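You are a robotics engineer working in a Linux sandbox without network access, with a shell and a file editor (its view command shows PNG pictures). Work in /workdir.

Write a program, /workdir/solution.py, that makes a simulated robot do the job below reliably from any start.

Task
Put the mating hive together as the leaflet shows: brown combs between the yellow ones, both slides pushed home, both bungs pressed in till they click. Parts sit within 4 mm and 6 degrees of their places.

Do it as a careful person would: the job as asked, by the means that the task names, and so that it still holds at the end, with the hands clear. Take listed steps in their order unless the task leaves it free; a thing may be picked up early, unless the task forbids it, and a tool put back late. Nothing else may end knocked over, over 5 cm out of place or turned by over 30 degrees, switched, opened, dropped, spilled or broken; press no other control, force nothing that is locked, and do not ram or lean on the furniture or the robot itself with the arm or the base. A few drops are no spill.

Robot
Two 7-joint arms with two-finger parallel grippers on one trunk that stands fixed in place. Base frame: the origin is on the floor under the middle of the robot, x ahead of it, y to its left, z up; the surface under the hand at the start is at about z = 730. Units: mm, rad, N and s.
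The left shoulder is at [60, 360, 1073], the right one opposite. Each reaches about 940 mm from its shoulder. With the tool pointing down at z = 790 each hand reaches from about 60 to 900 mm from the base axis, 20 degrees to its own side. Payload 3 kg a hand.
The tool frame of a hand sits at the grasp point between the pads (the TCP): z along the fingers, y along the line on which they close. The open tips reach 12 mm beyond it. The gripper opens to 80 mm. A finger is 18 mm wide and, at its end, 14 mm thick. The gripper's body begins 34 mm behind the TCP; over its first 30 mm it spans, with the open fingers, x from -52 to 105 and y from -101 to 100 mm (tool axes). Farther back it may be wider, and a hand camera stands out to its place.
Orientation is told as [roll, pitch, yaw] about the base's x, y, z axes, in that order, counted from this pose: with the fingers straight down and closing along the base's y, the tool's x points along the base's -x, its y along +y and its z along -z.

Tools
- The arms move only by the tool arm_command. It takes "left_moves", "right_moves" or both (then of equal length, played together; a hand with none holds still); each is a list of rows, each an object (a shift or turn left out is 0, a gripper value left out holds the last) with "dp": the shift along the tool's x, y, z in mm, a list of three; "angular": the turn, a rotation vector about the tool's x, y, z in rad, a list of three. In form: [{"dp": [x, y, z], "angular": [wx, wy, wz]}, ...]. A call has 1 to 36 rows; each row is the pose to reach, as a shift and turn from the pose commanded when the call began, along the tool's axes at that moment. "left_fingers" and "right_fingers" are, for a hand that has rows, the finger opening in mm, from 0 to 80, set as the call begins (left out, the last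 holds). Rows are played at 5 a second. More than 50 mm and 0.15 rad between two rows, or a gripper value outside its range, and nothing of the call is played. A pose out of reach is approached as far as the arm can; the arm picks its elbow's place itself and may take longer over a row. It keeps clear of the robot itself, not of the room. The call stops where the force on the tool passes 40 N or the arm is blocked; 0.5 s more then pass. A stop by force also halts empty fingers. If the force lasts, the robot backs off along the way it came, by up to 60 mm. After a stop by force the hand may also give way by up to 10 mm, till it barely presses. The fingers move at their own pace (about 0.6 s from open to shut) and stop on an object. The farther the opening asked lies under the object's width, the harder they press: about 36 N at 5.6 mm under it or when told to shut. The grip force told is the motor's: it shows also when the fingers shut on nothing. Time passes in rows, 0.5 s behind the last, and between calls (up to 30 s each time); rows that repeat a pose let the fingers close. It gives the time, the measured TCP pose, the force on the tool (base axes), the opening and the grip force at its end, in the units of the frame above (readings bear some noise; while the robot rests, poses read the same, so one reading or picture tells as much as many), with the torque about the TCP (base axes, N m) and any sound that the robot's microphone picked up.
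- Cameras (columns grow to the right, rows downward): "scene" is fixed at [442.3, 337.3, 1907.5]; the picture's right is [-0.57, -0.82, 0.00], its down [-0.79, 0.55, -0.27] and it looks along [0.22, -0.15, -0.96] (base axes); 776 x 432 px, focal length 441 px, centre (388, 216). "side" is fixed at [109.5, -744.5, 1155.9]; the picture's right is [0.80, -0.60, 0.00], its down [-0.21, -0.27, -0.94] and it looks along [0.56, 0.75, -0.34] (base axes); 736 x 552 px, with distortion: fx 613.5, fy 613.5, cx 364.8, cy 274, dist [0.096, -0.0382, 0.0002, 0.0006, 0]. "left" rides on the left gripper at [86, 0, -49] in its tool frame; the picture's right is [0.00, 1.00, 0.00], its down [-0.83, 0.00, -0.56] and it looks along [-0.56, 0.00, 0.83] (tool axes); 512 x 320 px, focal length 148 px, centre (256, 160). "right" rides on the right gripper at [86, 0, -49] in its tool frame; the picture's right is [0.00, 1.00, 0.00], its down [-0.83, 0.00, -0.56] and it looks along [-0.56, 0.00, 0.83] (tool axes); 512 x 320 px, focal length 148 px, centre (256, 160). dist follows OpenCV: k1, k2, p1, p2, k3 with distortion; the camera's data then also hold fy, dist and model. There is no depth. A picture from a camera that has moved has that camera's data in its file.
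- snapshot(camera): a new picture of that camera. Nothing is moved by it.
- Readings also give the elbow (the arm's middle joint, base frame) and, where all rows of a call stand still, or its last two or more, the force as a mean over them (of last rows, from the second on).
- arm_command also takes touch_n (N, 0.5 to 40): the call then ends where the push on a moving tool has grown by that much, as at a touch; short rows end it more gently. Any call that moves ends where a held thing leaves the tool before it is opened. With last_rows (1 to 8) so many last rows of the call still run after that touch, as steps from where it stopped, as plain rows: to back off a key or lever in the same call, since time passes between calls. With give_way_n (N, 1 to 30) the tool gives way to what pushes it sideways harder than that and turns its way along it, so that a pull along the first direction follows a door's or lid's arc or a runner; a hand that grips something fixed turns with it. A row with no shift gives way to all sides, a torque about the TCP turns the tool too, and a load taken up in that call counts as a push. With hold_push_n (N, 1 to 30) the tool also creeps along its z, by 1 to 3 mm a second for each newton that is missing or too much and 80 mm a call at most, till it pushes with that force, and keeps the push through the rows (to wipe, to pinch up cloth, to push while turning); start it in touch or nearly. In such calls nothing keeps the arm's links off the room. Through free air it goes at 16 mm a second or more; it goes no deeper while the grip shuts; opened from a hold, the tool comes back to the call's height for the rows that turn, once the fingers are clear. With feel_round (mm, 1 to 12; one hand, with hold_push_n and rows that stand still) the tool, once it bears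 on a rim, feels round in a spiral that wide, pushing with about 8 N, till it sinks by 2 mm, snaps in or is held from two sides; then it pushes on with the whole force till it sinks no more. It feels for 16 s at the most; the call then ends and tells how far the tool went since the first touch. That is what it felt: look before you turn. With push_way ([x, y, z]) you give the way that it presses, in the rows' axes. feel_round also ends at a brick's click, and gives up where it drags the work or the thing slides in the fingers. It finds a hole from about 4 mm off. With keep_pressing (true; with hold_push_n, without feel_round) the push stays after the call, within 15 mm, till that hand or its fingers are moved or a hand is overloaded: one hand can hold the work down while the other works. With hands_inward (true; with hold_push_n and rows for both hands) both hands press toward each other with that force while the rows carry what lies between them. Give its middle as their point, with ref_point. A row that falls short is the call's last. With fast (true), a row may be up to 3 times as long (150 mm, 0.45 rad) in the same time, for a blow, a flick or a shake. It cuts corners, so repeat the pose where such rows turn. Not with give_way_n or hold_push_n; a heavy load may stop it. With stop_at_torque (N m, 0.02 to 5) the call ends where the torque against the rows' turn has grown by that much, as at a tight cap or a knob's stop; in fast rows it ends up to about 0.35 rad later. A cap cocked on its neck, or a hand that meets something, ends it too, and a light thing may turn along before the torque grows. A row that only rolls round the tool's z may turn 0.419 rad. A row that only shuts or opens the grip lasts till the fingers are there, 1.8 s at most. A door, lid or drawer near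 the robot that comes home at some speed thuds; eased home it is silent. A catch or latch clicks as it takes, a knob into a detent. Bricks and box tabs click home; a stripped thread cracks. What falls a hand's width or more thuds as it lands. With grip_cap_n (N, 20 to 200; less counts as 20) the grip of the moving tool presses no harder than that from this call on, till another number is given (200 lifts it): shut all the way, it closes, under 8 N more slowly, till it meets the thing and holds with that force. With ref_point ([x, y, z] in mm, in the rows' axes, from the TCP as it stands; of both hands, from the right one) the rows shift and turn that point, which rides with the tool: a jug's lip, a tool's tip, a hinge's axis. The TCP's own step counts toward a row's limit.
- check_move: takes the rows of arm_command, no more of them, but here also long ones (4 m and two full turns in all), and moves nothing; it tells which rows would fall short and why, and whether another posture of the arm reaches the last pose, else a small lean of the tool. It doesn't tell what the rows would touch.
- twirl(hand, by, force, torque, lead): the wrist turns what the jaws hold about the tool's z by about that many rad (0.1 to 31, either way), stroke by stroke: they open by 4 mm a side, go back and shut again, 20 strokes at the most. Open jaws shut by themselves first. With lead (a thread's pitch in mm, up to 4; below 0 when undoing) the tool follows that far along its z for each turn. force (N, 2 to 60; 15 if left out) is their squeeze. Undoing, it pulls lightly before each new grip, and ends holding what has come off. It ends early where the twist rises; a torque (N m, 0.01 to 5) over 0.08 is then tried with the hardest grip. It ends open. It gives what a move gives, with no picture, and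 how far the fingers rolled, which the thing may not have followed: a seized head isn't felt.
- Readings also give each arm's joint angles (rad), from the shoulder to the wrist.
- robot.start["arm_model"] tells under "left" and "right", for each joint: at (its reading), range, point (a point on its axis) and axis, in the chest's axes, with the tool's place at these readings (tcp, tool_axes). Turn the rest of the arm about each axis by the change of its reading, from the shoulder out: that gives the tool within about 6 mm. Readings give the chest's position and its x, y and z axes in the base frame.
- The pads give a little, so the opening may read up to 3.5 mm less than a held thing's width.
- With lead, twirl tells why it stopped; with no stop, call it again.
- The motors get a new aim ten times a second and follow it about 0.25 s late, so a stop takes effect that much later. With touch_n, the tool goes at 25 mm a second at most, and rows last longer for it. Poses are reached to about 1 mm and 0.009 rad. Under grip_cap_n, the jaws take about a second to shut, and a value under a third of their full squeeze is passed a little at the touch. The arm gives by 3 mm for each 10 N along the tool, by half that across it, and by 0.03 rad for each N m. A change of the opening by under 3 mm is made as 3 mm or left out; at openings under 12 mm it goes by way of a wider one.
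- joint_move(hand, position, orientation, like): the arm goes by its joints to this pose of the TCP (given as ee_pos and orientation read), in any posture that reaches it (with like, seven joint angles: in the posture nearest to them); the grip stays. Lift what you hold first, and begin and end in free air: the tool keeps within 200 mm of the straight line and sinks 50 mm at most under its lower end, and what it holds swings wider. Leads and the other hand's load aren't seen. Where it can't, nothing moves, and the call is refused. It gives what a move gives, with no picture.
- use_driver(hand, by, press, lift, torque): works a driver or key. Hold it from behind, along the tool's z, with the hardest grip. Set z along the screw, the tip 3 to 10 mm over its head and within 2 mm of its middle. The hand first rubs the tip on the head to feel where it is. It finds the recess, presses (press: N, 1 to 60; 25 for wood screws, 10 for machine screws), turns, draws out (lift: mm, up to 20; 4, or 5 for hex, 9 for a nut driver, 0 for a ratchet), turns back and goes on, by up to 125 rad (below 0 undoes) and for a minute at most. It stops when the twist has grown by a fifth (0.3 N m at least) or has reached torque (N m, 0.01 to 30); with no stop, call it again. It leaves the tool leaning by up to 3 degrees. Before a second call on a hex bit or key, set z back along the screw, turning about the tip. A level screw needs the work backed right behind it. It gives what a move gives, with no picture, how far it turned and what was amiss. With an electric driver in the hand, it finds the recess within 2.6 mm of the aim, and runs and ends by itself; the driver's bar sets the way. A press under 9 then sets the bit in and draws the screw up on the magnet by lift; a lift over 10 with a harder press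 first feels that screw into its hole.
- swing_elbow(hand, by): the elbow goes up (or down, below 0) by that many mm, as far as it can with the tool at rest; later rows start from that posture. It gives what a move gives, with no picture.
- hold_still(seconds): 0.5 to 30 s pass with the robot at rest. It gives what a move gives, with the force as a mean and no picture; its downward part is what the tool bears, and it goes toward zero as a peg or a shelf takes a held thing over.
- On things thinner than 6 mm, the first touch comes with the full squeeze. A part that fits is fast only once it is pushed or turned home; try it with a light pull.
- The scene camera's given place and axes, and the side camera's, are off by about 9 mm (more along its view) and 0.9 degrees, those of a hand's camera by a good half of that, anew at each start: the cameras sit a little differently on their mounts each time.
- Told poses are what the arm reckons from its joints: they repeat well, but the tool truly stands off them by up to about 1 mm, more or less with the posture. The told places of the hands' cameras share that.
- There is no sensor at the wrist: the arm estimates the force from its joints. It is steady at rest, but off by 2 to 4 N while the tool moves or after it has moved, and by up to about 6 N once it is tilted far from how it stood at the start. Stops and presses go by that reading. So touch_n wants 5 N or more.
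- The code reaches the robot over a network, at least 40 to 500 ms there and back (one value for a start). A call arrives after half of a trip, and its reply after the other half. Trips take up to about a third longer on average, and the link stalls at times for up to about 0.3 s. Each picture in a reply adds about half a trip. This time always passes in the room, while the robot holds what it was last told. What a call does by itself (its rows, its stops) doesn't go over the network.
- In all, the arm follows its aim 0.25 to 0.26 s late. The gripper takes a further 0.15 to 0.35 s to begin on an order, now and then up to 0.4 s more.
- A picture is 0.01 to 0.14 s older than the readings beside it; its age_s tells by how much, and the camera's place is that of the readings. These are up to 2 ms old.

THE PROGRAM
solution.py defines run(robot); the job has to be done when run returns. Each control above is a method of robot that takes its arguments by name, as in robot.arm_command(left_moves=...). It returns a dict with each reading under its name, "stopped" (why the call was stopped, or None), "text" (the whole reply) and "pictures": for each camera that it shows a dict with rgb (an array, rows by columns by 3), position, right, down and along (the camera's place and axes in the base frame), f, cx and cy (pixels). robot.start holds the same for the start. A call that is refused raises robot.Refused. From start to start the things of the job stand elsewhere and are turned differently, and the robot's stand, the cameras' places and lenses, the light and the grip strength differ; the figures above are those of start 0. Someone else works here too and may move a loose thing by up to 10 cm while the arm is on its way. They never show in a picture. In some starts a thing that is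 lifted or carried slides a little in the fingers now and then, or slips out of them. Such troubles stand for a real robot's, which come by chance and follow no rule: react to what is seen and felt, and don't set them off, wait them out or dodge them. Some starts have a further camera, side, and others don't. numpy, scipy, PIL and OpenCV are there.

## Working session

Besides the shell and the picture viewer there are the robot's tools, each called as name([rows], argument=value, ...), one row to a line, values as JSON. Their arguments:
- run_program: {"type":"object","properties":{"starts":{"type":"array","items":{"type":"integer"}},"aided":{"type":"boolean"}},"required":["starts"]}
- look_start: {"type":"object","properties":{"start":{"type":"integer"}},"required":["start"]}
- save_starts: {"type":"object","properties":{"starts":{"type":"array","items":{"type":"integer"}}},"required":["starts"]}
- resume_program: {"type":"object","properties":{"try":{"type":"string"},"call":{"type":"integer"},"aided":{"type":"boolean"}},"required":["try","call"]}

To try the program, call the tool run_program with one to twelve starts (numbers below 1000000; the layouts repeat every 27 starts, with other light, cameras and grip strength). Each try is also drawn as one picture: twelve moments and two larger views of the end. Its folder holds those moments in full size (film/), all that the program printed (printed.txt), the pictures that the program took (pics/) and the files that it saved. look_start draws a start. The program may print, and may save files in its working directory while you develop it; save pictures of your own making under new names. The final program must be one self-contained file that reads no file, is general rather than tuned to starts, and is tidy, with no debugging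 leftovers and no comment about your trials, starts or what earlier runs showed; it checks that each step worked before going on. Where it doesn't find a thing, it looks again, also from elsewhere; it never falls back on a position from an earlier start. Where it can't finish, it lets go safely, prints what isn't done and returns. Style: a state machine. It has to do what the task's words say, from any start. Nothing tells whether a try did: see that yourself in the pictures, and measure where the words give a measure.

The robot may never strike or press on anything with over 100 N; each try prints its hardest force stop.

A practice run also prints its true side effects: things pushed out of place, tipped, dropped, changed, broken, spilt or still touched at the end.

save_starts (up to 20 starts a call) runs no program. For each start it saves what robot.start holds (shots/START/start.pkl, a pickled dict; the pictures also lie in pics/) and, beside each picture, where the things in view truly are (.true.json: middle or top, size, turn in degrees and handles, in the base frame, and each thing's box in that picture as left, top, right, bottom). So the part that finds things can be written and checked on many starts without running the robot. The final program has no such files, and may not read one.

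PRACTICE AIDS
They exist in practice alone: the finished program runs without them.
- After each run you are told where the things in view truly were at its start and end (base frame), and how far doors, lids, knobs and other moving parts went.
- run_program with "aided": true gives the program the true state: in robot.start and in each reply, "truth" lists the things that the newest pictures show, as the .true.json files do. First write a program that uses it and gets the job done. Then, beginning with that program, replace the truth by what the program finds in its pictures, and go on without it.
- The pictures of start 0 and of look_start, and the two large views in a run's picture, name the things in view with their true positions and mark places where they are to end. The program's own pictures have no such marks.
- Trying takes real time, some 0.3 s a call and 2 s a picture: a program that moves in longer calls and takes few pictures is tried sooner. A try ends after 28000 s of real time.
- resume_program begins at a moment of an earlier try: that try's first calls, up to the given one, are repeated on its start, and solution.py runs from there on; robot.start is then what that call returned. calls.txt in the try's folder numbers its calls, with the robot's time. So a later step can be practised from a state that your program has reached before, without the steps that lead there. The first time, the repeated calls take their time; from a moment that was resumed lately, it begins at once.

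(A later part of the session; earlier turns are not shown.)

```bash
cd /workdir && wc -l src/*.py && cat src/a_geom.py src/b_model.py
```

```text
   201 src/a_geom.py
    91 src/b_model.py
   195 src/c_fit.py
   231 src/d_find.py
   173 src/e_arm.py
   483 src/f_plan.py
   147 src/g_bench.py
   417 src/h_job.py
     4 src/z_run.py
  1942 total
"""Assembles the mating hive in the order of its leaflet.

Every part has a small polyhedral model.  The parts are found by colour in the
cameras' pictures, measured by fitting the models' edges, gripped in a way that
is both within reach and clear of the neighbours, guided in under the eyes of
both hand cameras, and measured again where they sit.  Units: mm, N, degrees.
"""
import itertools
from collections import Counter, namedtuple
from enum import Enum, auto
from functools import partial

import cv2
import numpy as np
from scipy.sparse import csr_matrix
from scipy.sparse.csgraph import dijkstra
from scipy.spatial import ConvexHull
from scipy.spatial.transform import Rotation

HANDS = ("left", "right")
TABLE = 730.0
UP = np.array([0.0, 0.0, 1.0])


# ------------------------------------------------------------------ geometry

def shift(x=0.0, y=0.0, z=0.0):
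    T = np.eye(4)
    T[:3, 3] = x, y, z
    return T


def turn(axis, degrees):
    T = np.eye(4)
    i, j = {"x": (1, 2), "y": (2, 0), "z": (0, 1)}[axis]
    T[i, i] = T[j, j] = np.cos(np.radians(degrees))
    T[j, i] = np.sin(np.radians(degrees))
    T[i, j] = -T[j, i]
    return T


def frame(position, axes):
    T = shift(*position)
    T[:3, :3] = Rotation.from_matrix(axes).as_matrix()
    return T


def twist(step):
    """The pose for a shift step[:3] and a rotation vector step[3:] (rad)."""
    T = shift(*step[:3])
    T[:3, :3] = Rotation.from_rotvec(step[3:]).as_matrix()
    return T


def untwist(T):
    return np.r_[T[:3, 3], Rotation.from_matrix(T[:3, :3]).as_rotvec()]


def inverse(T):
    return np.linalg.inv(T)


def apply(T, points):
    return np.asarray(points, float) @ T[:3, :3].T + T[:3, 3]


def unit(v):
    v = np.asarray(v, float)
    return v / np.maximum(np.linalg.norm(v, axis=-1, keepdims=True), 1e-9)


def on_table(x, y, yaw):
    return shift(x, y, TABLE) @ turn("z", yaw)


def yaw_of(T):
    return np.degrees(np.arctan2(T[1, 0], T[0, 0]))


def lean_of(T):
    return np.degrees(np.arccos(np.clip(T[2, 2], -1, 1)))


def wrap(degrees):
    return (degrees + 180) % 360 - 180


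def apart(A, B):
    """Distance and angle between two poses."""
    cosine = (np.trace(A[:3, :3].T @ B[:3, :3]) - 1) / 2
    return np.linalg.norm(A[:3, 3] - B[:3, 3]), np.degrees(np.arccos(np.clip(cosine, -1, 1)))


def between(A, B, share):
    """The pose that share of the way from A to B."""
    turned = A @ twist(np.r_[0, 0, 0, untwist(inverse(A) @ B)[3:] * share])
    return frame(A[:3, 3] + (B[:3, 3] - A[:3, 3]) * share, turned[:3, :3])


def box(colour, x, y, z):
    return colour, np.array(list(itertools.product(x, y, z)), float)


def prism(colour, axis, span, outline):
    """A convex outline drawn out along one axis."""
    return colour, np.array([np.insert(np.array(p, float), axis, s) for s in span for p in outline])


def disc(colour, x, y, radius, z, sides=20):
    a = np.arange(sides) * 2 * np.pi / sides
    return prism(colour, 2, z, np.c_[x + radius * np.cos(a), y + radius * np.sin(a)])


def mirrored(axis, *solids):
    flip = np.where(np.arange(3) == axis, -1, 1)
    return list(solids) + [(colour, corners * flip) for colour, corners in solids]


class Shape:
    """A union of convex solids, each of one colour, with points along its edges and on its faces."""

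    def __init__(self, solids, spacing=3.0):
        self.solids = [corners for _, corners in solids]
        self.corners = np.vstack(self.solids)
        self.low, self.high = self.corners.min(0), self.corners.max(0)
        self.middle, self.radius = (self.low + self.high) / 2, np.linalg.norm(self.high - self.low) / 2
        self.colours = np.array([COLOURS.index(colour) for colour, _ in solids])
        faces, edges, skin, first = [], [], [], 0
        for _, corners in solids:
            planes = []
            for plane in ConvexHull(corners).equations:
                if all(plane[:3] @ known[:3] < 0.99999 for known in planes):
                    planes.append(plane)
            planes = np.array(planes)
            touch = abs(corners @ planes[:, :3].T + planes[:, 3]) < 0.02
            for i, j in itertools.combinations(range(len(corners)), 2):
                shared = np.flatnonzero(touch[i] & touch[j])
                if len(shared) >= 2:
                    count = max(1, int(np.linalg.norm(corners[i] - corners[j]) / spacing))
                    edges += [(first + i, first + j, (k + 0.5) / count, *planes[shared[:2], :3].ravel())
                              for k in range(count)]
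            skin += [self._face_points(corners[touch[:, k]], planes, k, len(faces)) for k in range(len(planes))]
            faces.append(planes)
            first += len(corners)
        self.planes = np.vstack(faces)
        self.starts = np.cumsum([0] + [len(planes) for planes in faces[:-1]])
        self.owner = np.repeat(np.arange(len(faces)), [len(planes) for planes in faces])
        edges = np.array(edges)
        a, b = self.corners[edges[:, 0].astype(int)], self.corners[edges[:, 1].astype(int)]
        points = a + (b - a) * edges[:, 2:3]
        sides = edges[:, 3:].reshape(-1, 2, 3)
        bare = (self.distance(points + 0.3 * unit(sides.sum(1))) > 0.02)
        self.edge_source = edges[bare, :3]
        self.edge_points, self.edge_ways, self.edge_sides = points[bare], unit(b - a)[bare], sides[bare]
        self.edge_lots = (np.arange(bare.sum()) * 0.618034) % 1
        self.spacing = spacing
        skin = np.vstack(skin)
        skin = skin[self.distance(skin[:, :3] + 0.5 * skin[:, 3:6]) > 0.1]
        self.skin, self.skin_normals = skin[:, :3], skin[:, 3:6]
        self.skin_colours = self.colours[skin[:, 6].astype(int)]
        self.shell = np.vstack([self.corners, self.edge_points[self.edge_lots < 0.4], self.skin[::3]])

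    @staticmethod
    def _face_points(corners, planes, k, solid, pitch=7.0):
        normal, middle = planes[k, :3], corners.mean(0)
        u = unit(np.cross(normal, np.eye(3)[np.argmin(abs(normal))]))
        v = np.cross(normal, u)
        grid = []
        for way in (u, v):
            reach = (corners - middle) @ way
            count = max(1, round(np.ptp(reach) / pitch))
            grid.append(reach.min() + (np.arange(count) + 0.5) / count * np.ptp(reach))
        points = np.array([middle + a * u + b * v for a in grid[0] for b in grid[1]])
        points = points[(points @ planes[:, :3].T + planes[:, 3]).max(1) < 0.05]
        return np.c_[points, np.tile(np.r_[normal, solid], (len(points), 1))]

    def distance(self, points):
        """Signed distance of points from the shape; never more than the true one."""
        heights = points @ self.planes[:, :3].T + self.planes[:, 3]
        return np.maximum.reduceat(heights, self.starts, axis=1).min(1)

    def cast(self, origin, ways):
        """For rays from one origin: the range to the first hit (inf for none) and the face hit."""
        ways = np.where(abs(ways) < 1e-9, 1e-9, ways)
        near, far = (self.low - origin) / ways, (self.high - origin) / ways
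        leave = np.maximum(near, far).min(1)
        rays = np.flatnonzero((np.minimum(near, far).max(1) <= leave) & (leave > 0))
        reach, face = np.full(len(ways), np.inf), np.zeros(len(ways), int)
        if len(rays):
            slope = (ways[rays] @ self.planes[:, :3].T).astype(np.float32)
            slope[slope == 0] = 1e-9
            t = -(self.planes[:, :3] @ origin + self.planes[:, 3]).astype(np.float32) / slope
            entries = np.where(slope < 0, t, -np.inf)
            enter = np.maximum.reduceat(entries, self.starts, axis=1)
            leave = np.minimum.reduceat(np.where(slope > 0, t, np.inf), self.starts, axis=1)
            enter[(enter > leave) | (enter <= 0)] = np.inf
            solid = enter.argmin(1)
            reach[rays] = enter[np.arange(len(rays)), solid]
            face[rays] = np.where(self.owner == solid[:, None], entries, -np.inf).argmax(1)
        return reach, face


# -------------------------------------------------------------------- models

# Each paint against the bench, in logarithms: brightness, red less green, blue less green; then their spreads.
PAINTS = {"table": ((-0.03, -0.02, -0.03), (0.32, 0.07, 0.10)), "blue": ((0.30, -0.59, 0.50), (0.50, 0.10, 0.10)),
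          "red": ((-0.05, 0.42, 0.14), (0.40, 0.16, 0.12)), "green": ((-0.15, -0.62, 0.00), (0.40, 0.20, 0.13)),
          "white": ((0.70, -0.34, 0.31), (0.35, 0.07, 0.08)), "wood": ((0.60, -0.16, -0.02), (0.22, 0.07, 0.09)),
          "brown": ((-0.20, 0.02, 0.03), (0.50, 0.08, 0.14)), "cork": ((0.15, -0.04, -0.03), (0.20, 0.06, 0.08)),
          "pine": ((0.40, -0.07, 0.00), (0.25, 0.04, 0.07)), "dark": ((-1.00, 0.00, -0.15), (0.50, 0.20, 0.25))}
COLOURS = list(PAINTS) + ["metal", "any", "robot"]
ROBOT = COLOURS.index("robot")
TO_PAINT = np.array([[1 / 3, 1, 0], [1 / 3, -1, -1], [1 / 3, 0, 1]])
TINTS = np.array([mean for mean, _ in PAINTS.values()] + [[np.nan] * 3] * 3) @ np.linalg.inv(TO_PAINT)
TINTS[[COLOURS.index("brown"), COLOURS.index("cork")]] = np.nan  # Brighter or darker than what is round them, by the light.

# The body's x runs from the entrance to the feeder; the floor slide goes in from its -y side.
NOTCHES = [-103.5 + 35 * k for k in range(5)]
FRAMES = ("comb", "foundation")
GROOVE = 61.5
HOLES = (-80.0, 80.0)
RACK_SLOTS = [shift(x, 0, 18) for x in (-80, -40, 0, 40, 80)]
BLOCK_SLOTS = [shift(x, 0, 6) for x in (-25, 25)]


def make_shapes():
    teeth = [(-122, NOTCHES[0] - 9.2)] + [(x + 9.2, x + 25.8) for x in NOTCHES[:-1]] + [(NOTCHES[-1] + 9.2, 54)]
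    pegs = [(-97.5, -89.3), (89.3, 97.5)] + [(x + 9.3, x + 30.7) for x in (-80, -40, 0, 40)]
    solids = {
        "body": [box("wood", (-136, 136), (-69, 69), (0, 8)), box("wood", (-171.5, -136), (-49.7, 49.7), (0, 16.5)),
                 box("any", (-122, 122), (-55, 55), (13, 17)), box("dark", (-100, 100), (-69.03, -68), (8, 12.8)),
                 box("dark", (-136.03, -135), (-23, 23), (16.5, 30))]
        + mirrored(0, box("blue", (122, 136), (-69, 69), (8, 125)))
        + mirrored(1, box("blue", (-122, 122), (55, 69), (8, 111)), box("blue", (-122, 122), (62, 69), (111, 125)),
                   box("metal", (-145, -142), (25, 36), (16.5, 69.5)), box("metal", (-142, -136), (31, 36), (16.5, 69.5)),
                   box("wood", (GROOVE - 6, GROOVE - 3), (49, 55), (17, 110)),
                   box("wood", (GROOVE + 3, GROOVE + 6), (49, 55), (17, 110)),
                   *[box("metal", x, (55.6, 62), (111, 117)) for x in teeth]),
        "floor": [prism("white", 2, (0, 3.5), [(-98.4, 0), (98.4, 0), (98.4, 121.5), (92, 127.5), (-92, 127.5), (-98.4, 121.5)]),
                  box("wood", (-105.5, 105.5), (-7.3, 0), (0.6, 15)), box("wood", (-11.3, 11.3), (-30.7, -7.3), (0.6, 19.3))],
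        "gate": [box("red", (-2, 2), (-29.8, 29.8), (0, 74)), box("red", (-23.6, -2), (-7.6, 7.6), (57, 74))],
        "grid": [box("green", (-1.9, 1.9), (-54, 54), (0, 104))],
        "feeder": [box("white", (-21.1, 21.1), (-4, 4), (80, 98.4)), box("any", (-20, 20), (-48, 48), (0, 3))]
        + mirrored(0, box("white", (21.1, 23.1), (-49.1, 49.1), (1.5, 98.4)))
        + mirrored(1, prism("white", 2, (1.5, 98.4), [(-23.1, 49.1), (23.1, 49.1), (21.1, 51.1), (-21.1, 51.1)])),
        "comb": [box("brown", (-8, 8), (-61, 61), (82, 92)), box("brown", (-7.4, 7.4), (-50, 50), (0, 82))],
        "foundation": [box("wood", (-8, 8), (-61, 61), (82, 92)), box("wood", (-7.4, 7.4), (-50, 50), (0, 82))],
        "crown": [box("wood", (-136.3, 136.3), (-69, 69), (1, 7)), box("wood", (-27, 27), (-7.3, 7.3), (7, 26)),
                  box("any", (-110, 110), (-45, 45), (0, 1))] + [disc("dark", x, 0, 13, (2, 7.03)) for x in HOLES],
        "bung": [disc("cork", 0, 0, 16.8, (7.7, 22.4)), disc("cork", 0, 0, 11.5, (0, 7.7))],
        "roof": [box("wood", (-152, 152), (-8.8, 8.8), (66, 89.3)),
                 prism("blue", 0, (-146, 146), [(-78, 0), (78, 0), (78, 34), (0, 66.5), (-78, 34)])]
        + mirrored(1, prism("red", 0, (-153, 153), [(0, 72), (88.7, 34), (88.7, 30.4), (0, 68.4)])),
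        "block": [box("pine", (-44.8, 44.8), (-64.4, 64.4), (1.2, 6)), box("pine", (-22.2, 22.2), (-64.4, 64.4), (6, 25.7)),
                  box("any", (-35, 35), (-55, 55), (0, 1.2))] + mirrored(0, box("pine", (27.8, 44.8), (-64.4, 64.4), (6, 25.7))),
        "rack": [box("pine", (-99.6, 99.6), (-69, 69), (1.8, 6)), box("any", (-90, 90), (-60, 60), (0, 1.8))]
        + mirrored(1, box("pine", (-99.6, 99.6), (55.3, 69), (6, 100)), box("pine", (-99.6, 99.6), (63, 69), (100, 106.5)),
                   *[box("pine", x, (55.6, 62), (100, 106)) for x in pegs]),
        "leaflet": [prism("white", 0, (-210, 210), [(0, 2), (125.5, 271), (128, 270), (2.5, 1)])],
    }
    return {kind: Shape(parts) for kind, parts in solids.items()}


SHAPES = make_shapes()
FINGER = Shape([prism("robot", 0, (-9.5, 9.5), [(0, 12), (13, 12), (0, -9), (15, -9)]),
                prism("robot", 0, (-11, 11), [(3, -9), (15, -9), (12, -34), (28, -34)])], 4)
PALM = Shape([prism("robot", 1, (-102, 102), [(-20, -34), (20, -34), (31, -75), (-31, -75), (31, -100), (-31, -100)])], 6)
WRIST = Shape([disc("robot", 0, 0, 50, (-290, -95), 10), box("robot", (-52, -20), (-20, 20), (-95, -45)),
               prism("robot", 1, (-16, 16), [(97, -41), (75, -55), (108, -63), (90, -79)]),
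               prism("robot", 1, (-7, 7), [(78, -60), (88, -77), (25, -92), (25, -106)])], 8)
TOOL_DOWN = turn("y", 180)
CAMERA = frame([86, 0, -49], np.array([[0, 1, 0], [-0.828, 0, -0.561], [-0.561, 0, 0.828]]).T)


def hand_bodies(tool, opening, whole=True):
    """The shapes of a hand with their poses; its own camera has no view of the wrist."""
    fingers = [(FINGER, tool @ turn("z", side) @ shift(0, opening / 2, 0)) for side in (0, 180)]
    return fingers + [(PALM, tool)] + [(WRIST, tool)] * whole


class Thing:
    """A part or a fixture.  Its pose is in the base frame, or in the tool frame of the hand that holds it."""

    def __init__(self, kind, pose, rests=False, host=None):
        self.kind, self.shape, self.pose = kind, SHAPES[kind], pose
        self.rests, self.host, self.hand = rests, host, None
        self.match = self.weakest = self.seen = self.paint = 0.0
        self.false_alarms, self.failed_grips = 0, []

    @property
    def middle(self):
        return apply(self.pose, self.shape.middle)
```

```bash
cd /workdir && cat src/c_fit.py src/d_find.py
```

```text
# -------------------------------------------------------------------- seeing

class View:
    """One picture, its camera, and where the hands were when it was taken."""

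    def __init__(self, camera, picture, mounts, tools, openings):
        self.camera, self.mounts, self.tools, self.openings = camera, mounts, tools, openings
        self.rgb = cv2.GaussianBlur(np.asarray(picture["rgb"], np.float32), (0, 0), 0.5)
        self.told = frame(picture["position"], np.array([picture[k] for k in ("right", "down", "along")]).T)
        self.f, self.centre = picture["f"], np.array([picture["cx"], picture["cy"]]) - 0.5
        self.size = np.array(self.rgb.shape[1::-1])
        self._paints = None

    @property
    def pose(self):
        return self.told @ self.mounts[self.camera]

    def project(self, points):
        """Pixels of base-frame points, and which of them lie in the picture."""
        local = apply(inverse(self.pose), points)
        pixels = local[..., :2] / np.maximum(local[..., 2:], 1) * self.f + self.centre
        return pixels, (local[..., 2] > 15) & ((pixels > 3) & (pixels < self.size - 4)).all(-1)

    def rays(self, pixels):
        return unit(np.c_[(pixels - self.centre) / self.f, np.ones(len(pixels))] @ self.pose[:3, :3].T)

    def place(self, thing):
        return self.tools[thing.hand] @ thing.pose if thing.hand else thing.pose

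    def cast(self, things, pixels):
        """Range, colour and surface normal that the models predict at these pixels."""
        origin, ways = self.pose[:3, 3], self.rays(pixels)
        reach = (TABLE - origin[2]) / np.minimum(ways[:, 2], -1e-6)
        ground = origin + ways * reach[:, None]
        bench = (abs(ground[:, 0] - 900) < 360) & (abs(ground[:, 1]) < 560)
        colour, normal = np.where(bench, COLOURS.index("table"), COLOURS.index("any")), np.tile(UP, (len(ways), 1))
        reach += 10
        bodies = [(thing.shape, self.place(thing)) for thing in things]
        for hand in HANDS:
            bodies += hand_bodies(self.tools[hand], self.openings[hand], hand != self.camera)
        for shape, pose in bodies:
            t, face = shape.cast(apply(inverse(pose), origin), ways @ pose[:3, :3])
            hit = t < reach
            reach[hit], colour[hit] = t[hit], shape.colours[shape.owner[face[hit]]]
            normal[hit] = shape.planes[face[hit], :3] @ pose[:3, :3].T
        return reach, colour, normal

    @property
    def paints(self):
        """For each pixel: how likely each paint is, then the log brightness, then whether no hand hides it."""
        if self._paints is None:
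            coarse = np.stack(np.meshgrid(*(np.arange(1.5, n, 4) for n in self.size)), -1)
            colour = self.cast([], coarse.reshape(-1, 2))[1].reshape(coarse.shape[:2])
            free = cv2.erode((colour != ROBOT).astype(np.float32), np.ones((3, 3)))
            logs = np.log(self.rgb + 6) @ TO_PAINT.astype(np.float32)
            bench = read(logs, coarse)[(colour == 0) & (free > 0)]
            typical = np.array([4.2, 0.46, -0.47])
            for width in (0.15, 0.08, 0.05, 0.05):
                weight = np.exp(-0.5 * (((bench - typical) / [6 * width, width, 1.5 * width]) ** 2).sum(1))
                typical = (weight @ bench + typical) / (weight.sum() + 1)
            logs -= typical
            odds = np.stack([np.exp(-0.5 * (((logs - np.float32(mean)) / np.float32(spread)) ** 2).sum(2))
                             for mean, spread in PAINTS.values()], 2)
            rivals = odds[..., :COLOURS.index("brown")].sum(2, keepdims=True) + 0.01
            free = cv2.resize(free, tuple(self.size), interpolation=cv2.INTER_NEAREST)
            self._paints = [np.ascontiguousarray(layer) for layer in
                            np.dstack([np.minimum(odds / rivals, 1), logs[..., 0], free]).transpose(2, 0, 1)]
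        return self._paints


def read(image, pixels):
    """Interpolated values of an image at pixels (an array of rows by columns by 2)."""
    return cv2.remap(image, pixels.astype(np.float32), None, cv2.INTER_LINEAR, borderMode=cv2.BORDER_REPLICATE)


def hue_weighted(contrast):
    """Shade changes brightness but hardly the hue, so the hue counts for more."""
    grey = contrast.mean(-1, keepdims=True)
    return grey + 2.5 * (contrast - grey)


class Edges:
    """The model edges of one thing that a view should show, and the picture's edges next to each."""

    def __init__(self, view, thing, things, span):
        self.view, self.thing = view, thing
        shape, pose, eye = thing.shape, view.place(thing), view.pose[:3, 3]
        points = apply(pose, shape.edge_points)
        pixels, inside = view.project(points)
        along = view.project(apply(pose, shape.edge_points + 0.1 * shape.edge_ways))[0] - pixels
        facing = np.einsum("nkj,nj->nk", shape.edge_sides, apply(inverse(pose), eye) - shape.edge_points) > 0
        sharp = (shape.edge_sides[:, 0] * shape.edge_sides[:, 1]).sum(1) < 0.85
        pitch = np.linalg.norm(along, axis=1) * 10 * shape.spacing
        index = np.flatnonzero(inside & facing.any(1) & (sharp | ~facing.all(1)) & (shape.edge_lots * 3 < pitch))
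        across = unit(along[index]) @ np.array([[0, 1], [-1, 0]])
        pixels = pixels[index]
        reach, colour, normal = view.cast(things, np.vstack([pixels - 0.8 * across, pixels + 0.8 * across, pixels]))
        reach, colour, normal = reach.reshape(3, -1), colour.reshape(3, -1), normal.reshape(3, -1, 3)
        depth = np.linalg.norm(points[index] - eye, axis=1)
        differ = (colour[0] != colour[1]) | ((normal[0] * normal[1]).sum(1) < 0.85)
        keep = (reach[2] > depth - 1.0) & (reach[:2].max(0) > depth - 8) & differ & (colour != ROBOT).all(0)
        self.index, self.across, self.pixels = index[keep], across[keep], pixels[keep]
        self.points, self.colours = shape.edge_points[self.index], colour[:2, keep]
        self.trust = np.where(self.colours[0] != self.colours[1], 1.0, 0.5)
        if len(self.index):
            self._search(span)

    def _search(self, span):
        steps = np.arange(-span - 1.5, span + 1.6, 0.5)
        line = self.pixels[:, None] + steps[:, None] * self.across[:, None]
        along = (self.across @ np.array([[0, -1], [1, 0]]))[:, None]
        profile = sum(read(self.view.rgb, line + k * along) for k in (-1, 0, 1)) / 3
        rise = profile[:, 4:] + profile[:, 3:-1] - profile[:, 1:-3] - profile[:, :-4]
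        contrast = hue_weighted(rise / (2 * profile.mean(1, keepdims=True) + 30))
        strength = np.linalg.norm(contrast, axis=2)
        expected = hue_weighted(TINTS[self.colours[1]] - TINTS[self.colours[0]])
        known = np.nan_to_num(np.linalg.norm(expected, axis=1)) > 0.2
        agree = np.einsum("nsc,nc->ns", unit(contrast), unit(np.nan_to_num(expected)))
        merit = strength / (strength + 0.15) * np.where(known[:, None], np.clip(0.55 + agree, 0.08, 1), 0.8)
        before, here, after = strength[:, :-2], strength[:, 1:-1], strength[:, 2:]
        merit = np.where((here > before) & (here >= after) & (here > 0.04), merit[:, 1:-1], 0)
        place = steps[3:-3] + 0.25 * np.clip((before - after) / np.minimum(before - 2 * here + after, -1e-9), -1, 1)
        best = np.argsort(-merit, axis=1)[:, :5]
        self.merits, self.offsets = np.take_along_axis(merit, best, 1), np.take_along_axis(place, best, 1)

    def pull(self, blur):
        """How far each model edge should move across itself (px), how sure that is, and its slopes."""
        view, thing = self.view, self.thing
        to_camera = inverse(view.pose) @ view.place(thing)
        local = apply(to_camera, self.points)
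        pixels = local[:, :2] / local[:, 2:] * view.f + view.centre
        misses = self.offsets - ((pixels - self.pixels) * self.across).sum(1, keepdims=True)
        odds = self.merits ** 2 * np.exp(-0.5 * (misses / blur) ** 2)
        total = odds.sum(1)
        miss = (odds * misses).sum(1) / (total + 1e-12)
        slope = np.c_[self.across, -(self.across * local[:, :2]).sum(1) / local[:, 2]] * view.f / local[:, 2:]
        own = slope @ to_camera[:3, :3]
        by_pose = np.c_[own, np.cross(self.points - thing.shape.middle, own)]
        return miss, self.trust * total / (total + 0.12), by_pose, -np.c_[slope, np.cross(local, slope)]


def stiffness(pose, shift_spread, turn_spread):
    """A prior on a pose, in its own axes, from spreads (mm, degrees) along and about the outer axes."""
    axes = np.kron(np.eye(2), pose[:3, :3])
    spread = np.r_[np.broadcast_to(shift_spread, 3), np.radians(np.broadcast_to(turn_spread, 3))]
    return axes.T @ np.diag(spread ** -2.0) @ axes


def fit(priors, views, things, spans=(6, 3, 2), cameras=()):
    """Moves the things in priors (thing: stiffness), and the named cameras' mounts, onto the pictures' edges."""
    loose = list(priors)
    centres = [shift(*thing.shape.middle) for thing in loose]
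    anchors = [inverse(thing.pose @ centre) for thing, centre in zip(loose, centres)]
    slot = {key: slice(6 * k, 6 * k + 6) for k, key in enumerate(loose + list(cameras))}
    mounts = views[0].mounts
    for span in spans:
        groups = [Edges(view, thing, things, span) for view in views for thing in loose]
        groups = [group for group in groups if len(group.index)]
        for blur in np.geomspace(span / 2, max(span / 5, 0.6), 6):
            A, b = np.zeros((6 * len(slot), 6 * len(slot))), np.zeros(6 * len(slot))
            for thing, anchor, centre in zip(loose, anchors, centres):
                A[slot[thing], slot[thing]] = priors[thing]
                b[slot[thing]] = -priors[thing] @ untwist(anchor @ thing.pose @ centre)
            for camera in cameras:
                A[slot[camera], slot[camera]] = stiffness(np.eye(4), 5, 0.6)
                b[slot[camera]] = -A[slot[camera], slot[camera]] @ untwist(mounts[camera])
            for group in groups:
                miss, weight, slopes, by_camera = group.pull(blur)
                where = np.r_[slot[group.thing]]
                if group.view.camera in cameras:
                    slopes, where = np.c_[slopes, by_camera], np.r_[where, slot[group.view.camera]]
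                weighted = slopes.T * weight / (2 * blur) ** 2
                A[np.ix_(where, where)] += weighted @ slopes
                b[where] += weighted @ miss
            step = np.linalg.solve(A, b)
            for thing, centre in zip(loose, centres):
                thing.pose = thing.pose @ centre @ twist(step[slot[thing]]) @ inverse(centre)
            for camera in cameras:
                mounts[camera] = mounts[camera] @ twist(step[slot[camera]])
    for thing in loose:
        grade(thing, [group for group in groups if group.thing is thing])


def grade(thing, groups):
    """Notes how many of a thing's edges should show, what share of them does, and that share for the worst direction."""
    expected, met = np.zeros((2, 3, 3))
    for group in groups:
        _, weight, slopes, _ = group.pull(0.8)
        ways = unit(slopes[:, :3])
        expected += ways.T * group.trust @ ways
        met += ways.T * weight @ ways
    thing.seen = np.trace(expected)
    thing.match = np.trace(met) / max(thing.seen, 8)
    thing.weakest = np.linalg.eigvals(np.linalg.solve(expected + 6 * np.eye(3), met + 3 * np.eye(3))).real.min()


# ------------------------------------------------------------------- finding

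CELL = 4.0
MAP_X, MAP_Y = np.arange(440, 1240, CELL), np.arange(-800, 800, CELL)
TELLING = [COLOURS.index(name) for name in ("blue", "red", "green", "white", "wood", "brown")]
MAIN_PAINT = {"body": "blue", "roof": "red", "gate": "red", "grid": "green", "floor": "white", "feeder": "white",
              "leaflet": "white", "crown": "wood", "foundation": "wood", "comb": "brown"}
HALF_TURN = turn("z", 180)
GATE_RESTS = (90.0, -69.0)


def resting(kind, attitude, height=0.0):
    """The pose of a part in that attitude, its middle over the origin and its lowest corner at that height."""
    shape = SHAPES[kind]
    pose = attitude @ shift(*-shape.middle)
    return shift(z=height - apply(pose, shape.corners)[:, 2].min()) @ pose


def about(point, rotation):
    return shift(*point) @ rotation @ shift(*-np.asarray(point, float))


def loose(thing):
    """The prior for a thing that may have shifted on what it stands on."""
    if thing.rests:
        return stiffness(thing.pose, (10, 10, 0.05), (0.03, 0.03, 5))
    if thing.host:
        return stiffness(thing.pose, (2, 2, 1), 1.5)
    return stiffness(thing.pose, (8, 8, 4), 8)


def paint_match(thing, views, things):
    """The share of a thing's visible faces that show their paint, each paint counting alike."""
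    shape, tally = thing.shape, np.zeros((len(COLOURS), 2))
    for view in views:
        pose, eye = view.place(thing), view.pose[:3, 3]
        points, normals = apply(pose, shape.skin), shape.skin_normals @ pose[:3, :3].T
        pixels, inside = view.project(points)
        inside &= (normals * unit(eye - points)).sum(1) > 0.25
        inside &= np.isin(shape.skin_colours, TELLING) & (
            (shape.skin_colours != COLOURS.index("wood")) | (normals[:, 2] > 0.5))
        index = np.flatnonzero(inside)
        index = index[view.cast(things, pixels[index])[0] > np.linalg.norm(points[index] - eye, axis=1) - 1]
        for colour in np.unique(shape.skin_colours[index]):
            mine = pixels[index[shape.skin_colours[index] == colour]]
            tally[colour] += read(view.paints[colour], mine[None]).sum(), len(mine)
    weight = np.minimum(tally[:, 1], 10)
    return float((weight @ (tally[:, 0] / np.maximum(tally[:, 1], 1)) + 0.5) / (weight.sum() + 1))


def credit(thing):
    """How well the pictures bear a fitted thing out."""
    return (thing.match + thing.weakest) * thing.paint ** 0.5 * thing.seen ** 0.15 * (1 + 0.1 * thing.rests) if thing else 0


def nearest_views(views, thing, count):
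    """The views that show the thing from nearest."""
    def remoteness(view):
        middle = apply(view.place(thing), thing.shape.middle)
        return np.linalg.norm(view.pose[:3, 3] - middle) / view.f + 10 * (not view.project(middle)[1])

    return sorted(views, key=remoteness)[:count]


class Finder:
    """Searches the bench for things, leaving out what the things already known account for."""

    def __init__(self, views, known=()):
        self.views, self.known, self.layers = views, [], {}
        self.open = [view.paints[-1].copy() for view in views]
        for thing in known:
            self.account_for(thing)

    def account_for(self, thing):
        self.known.append(thing)
        self.layers = {}
        for view, mask in zip(self.views, self.open):
            for corners in thing.shape.solids:
                points = apply(view.place(thing), corners)
                if apply(inverse(view.pose), points)[:, 2].min() > 5:
                    outline = cv2.convexHull(np.clip(view.project(points)[0], -9999, 9999).round().astype(np.int32))
                    cv2.fillConvexPoly(mask, outline, 0)
                    cv2.polylines(mask, [outline], True, 0, 3)

    def _sample(self, channel, height, cell=CELL, fill=1):
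        """One channel of every view on a level plane, with gaps up to fill px closed, and how much each view counts."""
        axes = [np.arange(axis[0], axis[-1] + CELL, cell) for axis in (MAP_X, MAP_Y)]
        grid = np.stack(np.meshgrid(*axes, [TABLE + height], indexing="ij"), -1)[:, :, 0]
        for view, mask in zip(self.views, self.open):
            pixels, inside = view.project(grid)
            way = view.pose[:3, 3] - grid
            steepness = way[..., 2] ** 2 / np.einsum("ijk,ijk->ij", way, way)
            image = cv2.morphologyEx(view.paints[channel], cv2.MORPH_CLOSE, np.ones((fill, fill)))
            yield read(image, pixels), read(mask, pixels) * inside * steepness ** 2

    def _layer(self, colour, height, fill):
        step = 8 if fill == 1 else 16
        key = colour, step * round(height / step), CELL, fill
        if key not in self.layers:
            samples = list(self._sample(*key))
            layer = sum(value * weight for value, weight in samples) / (sum(weight for _, weight in samples) + 0.02)
            self.layers[key] = np.pad(layer.astype(np.float32), 70)
        return self.layers[key]

    @staticmethod
    def _template(shape, rest, colour):
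        """Points that should show the paint (weight over zero), and points round them that shouldn't."""
        def topmost(points):
            ways = unit(points - [0, 0, 1e4])
            reach, face = shape.cast(apply(inverse(rest), [0, 0, 1e4]), ways @ rest[:3, :3])
            return 1e4 + reach * ways[:, 2], np.where(np.isfinite(reach), shape.colours[shape.owner[face]], -1)

        points = apply(rest, shape.skin)
        on_top = (shape.skin_normals @ rest[2, :3] > 0.3) & (topmost(points)[0] < points[:, 2] + 1)
        groups = [(points[on_top & (shape.skin_colours == colour)], 1.0)]
        if COLOURS[colour] != "wood":
            groups.append((points[shape.skin_colours == colour], 1.0))
        template = []
        for inner, weight in groups:
            outer = np.vstack([inner + step for step in ((11, 0, 0), (-11, 0, 0), (0, 11, 0), (0, -11, 0))])
            outer = outer[(topmost(outer)[1] != colour) | (topmost(outer)[0] < outer[:, 2] - 50)]
            for group, sign in ((inner, 1), (outer, -0.8)):
                group = group[np.random.default_rng(0).permutation(len(group))[:60]]
                template += [(*point, sign / len(group) / len(groups)) for point in group]
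        return np.array(template)

    def guesses(self, kind, rest, near=None, count=2):
        """The poses, with their scores, at which the thing's main paint shows best."""
        colour = COLOURS.index(MAIN_PAINT[kind])
        template = self._template(SHAPES[kind], rest, colour)
        layers = [self._layer(colour, z, 21 if kind == "leaflet" else 1) for z in template[:, 2]]
        radius = np.hypot(template[:, 0], template[:, 1]).max()
        yaws = np.linspace(-180, 180, 4 * int(np.clip(radius / 6, 6, 24)), endpoint=False)
        scores = np.zeros((len(yaws), len(MAP_X), len(MAP_Y)), np.float32)
        for score, yaw in zip(scores, yaws):
            cells = np.round(apply(turn("z", yaw), template[:, :3])[:, :2] / CELL).astype(int) + 70
            for (i, j), layer, weight in zip(cells, layers, template[:, 3].astype(np.float32)):
                score += weight * layer[i:i + len(MAP_X), j:j + len(MAP_Y)]
        if near is not None:
            scores[:, np.hypot(MAP_X[:, None] - near[0], MAP_Y - near[1]) > near[2]] = -1
        found = []
        for _ in range(count):
            k, i, j = np.unravel_index(scores.argmax(), scores.shape)
            found.append((float(scores[k, i, j]), on_table(MAP_X[i], MAP_Y[j], yaws[k]) @ rest))
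            scores[abs(wrap(yaws - yaws[k])) < 40, max(i - 6, 0):i + 7, max(j - 6, 0):j + 7] = -1
        return found

    def discs(self, height, count=6):
        """Where a bung's head at that height shows best: a disc that is brighter than its rim all round."""
        total, weights = 0, 0
        ways = [(np.cos(a), np.sin(a)) for a in np.arange(12) * np.pi / 6]
        corks = self._sample(COLOURS.index("cork"), height, 2.0)
        for (bright, weight), (cork, _) in zip(self._sample(len(PAINTS), height, 2.0), corks):
            bright = cv2.GaussianBlur(bright, (0, 0), 0.8)
            rim = sum(np.tanh((np.roll(bright, (round(6.5 * c), round(6.5 * s)), (0, 1))
                               - np.roll(bright, (round(10.5 * c), round(10.5 * s)), (0, 1))) / 0.08) for c, s in ways)
            weight = cv2.erode(weight, np.ones((17, 17)))
            total, weights = total + weight * rim / 12 * np.minimum(3 * cv2.blur(cork, (9, 9)), 1), weights + weight
        score = total / (weights + 0.3)
        found = []
        for _ in range(count):
            i, j = np.unravel_index(score.argmax(), score.shape)
            found.append((float(score[i, j]), on_table(MAP_X[0] + 2 * i, MAP_Y[0] + 2 * j, 0)))
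            score[max(i - 12, 0):i + 13, max(j - 12, 0):j + 13] = -1
        return found

    def best(self, candidates, spans=(6, 3)):
        """The candidate that holds best once it is fitted, or None if none holds."""
        for thing in candidates:
            views = nearest_views(self.views, thing, 5)
            fit({thing: loose(thing)}, views, self.known + [thing], spans)
            thing.paint = paint_match(thing, views, self.known + [thing])
        return max((thing for thing in candidates if thing.match > 0.3 and thing.paint + thing.weakest > 0.65),
                   default=None, key=credit)

    def candidates(self, kind, attitude=np.eye(4), height=0.0, near=None, count=2):
        """Things of that kind and attitude, at the places where their paint shows best."""
        guesses = self.guesses(kind, resting(kind, attitude, height), near, count)
        return [Thing(kind, pose, rests=height == 0) for score, pose in guesses if score > max(0.6 * guesses[0][0], 0.08)]

    def find(self, kind, near=None):
        """One thing of that kind that isn't known yet, or None."""
        if kind == "bung":
            spots = [pose for score, pose in self.discs(22.7) if score > 0.5]
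            return self.best([Thing(kind, pose, rests=True) for pose in spots
                              if near is None or np.hypot(*(pose[:2, 3] - near[:2])) < near[2]][:3], spans=(3, 2))
        if kind in ("rack", "block"):
            guest, slots = ("foundation", RACK_SLOTS) if kind == "rack" else ("grid", BLOCK_SLOTS)
            guests = self.candidates(guest, height=slots[0][2, 3], near=near, count=2)
            return self.best([Thing(kind, guest.pose @ inverse(slot), rests=True) for guest in guests for slot in slots],
                             spans=(8, 5, 3))
        if kind == "gate":
            found = [thing for angle in GATE_RESTS for thing in self.candidates(kind, turn("y", angle), near=near)]
            found += [thing for angle in (-45, 45) for thing in self.candidates(kind, turn("y", angle), 0.5, near, 1)]
            found = [Thing(kind, about(thing.middle, turn("z", angle)) @ thing.pose, thing.rests)
                     for thing in found for angle in (0, 90, 180, 270)]
            return self.best(found + self.slotted(kind), spans=(5, 3, 2))
        if kind == "grid":
            return self.best(self.slotted(kind))
        found = self.candidates(kind, near=near, count=3 if kind in ("leaflet", "feeder") else 2)
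        if kind == "body":
            found += [Thing(kind, thing.pose @ HALF_TURN, rests=True) for thing in found]
        return self.best(found, spans=(12, 6, 3) if kind == "leaflet" else (6, 4, 2))

    def slotted(self, kind):
        """Candidates for a thin part that stands in the slotted block."""
        return [Thing(kind, block.pose @ slot @ flip, host=block) for block in self.known if block.kind == "block"
                for slot in BLOCK_SLOTS for flip in (np.eye(4), HALF_TURN)[:1 + (kind == "gate")]]

    def frames(self, rack):
        """The five frames in the rack: the two palest are the yellow ones."""
        frames = [Thing("foundation", rack.pose @ slot, host=rack) for slot in RACK_SLOTS]
        frames.sort(key=lambda one: paint_match(one, nearest_views(self.views, one, 4), self.known + [one]))
        return [Thing("comb", one.pose, host=rack) for one in frames[:3]] + frames[3:]


def identify(views):
    """All the things that these views of the whole bench show; they also calibrate the hand cameras."""
    large = ("roof", "body", "floor", "crown")
    for kinds in (large, large + ("rack", "block", "grid", "gate", "leaflet", "feeder", "bung", "bung")):
        finder = Finder(views)
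        for kind in kinds:
            thing = finder.find(kind)
            if thing:
                for found in (finder.frames(thing) if kind == "rack" else []) + [thing]:
                    finder.account_for(found)
        standing = [thing for thing in finder.known if thing.kind in large + ("feeder", "rack", "block")]
        fit({thing: loose(thing) for thing in standing}, views, finder.known, (6, 4, 2) if kinds is large else (3, 2), HANDS)
    return finder.known
```

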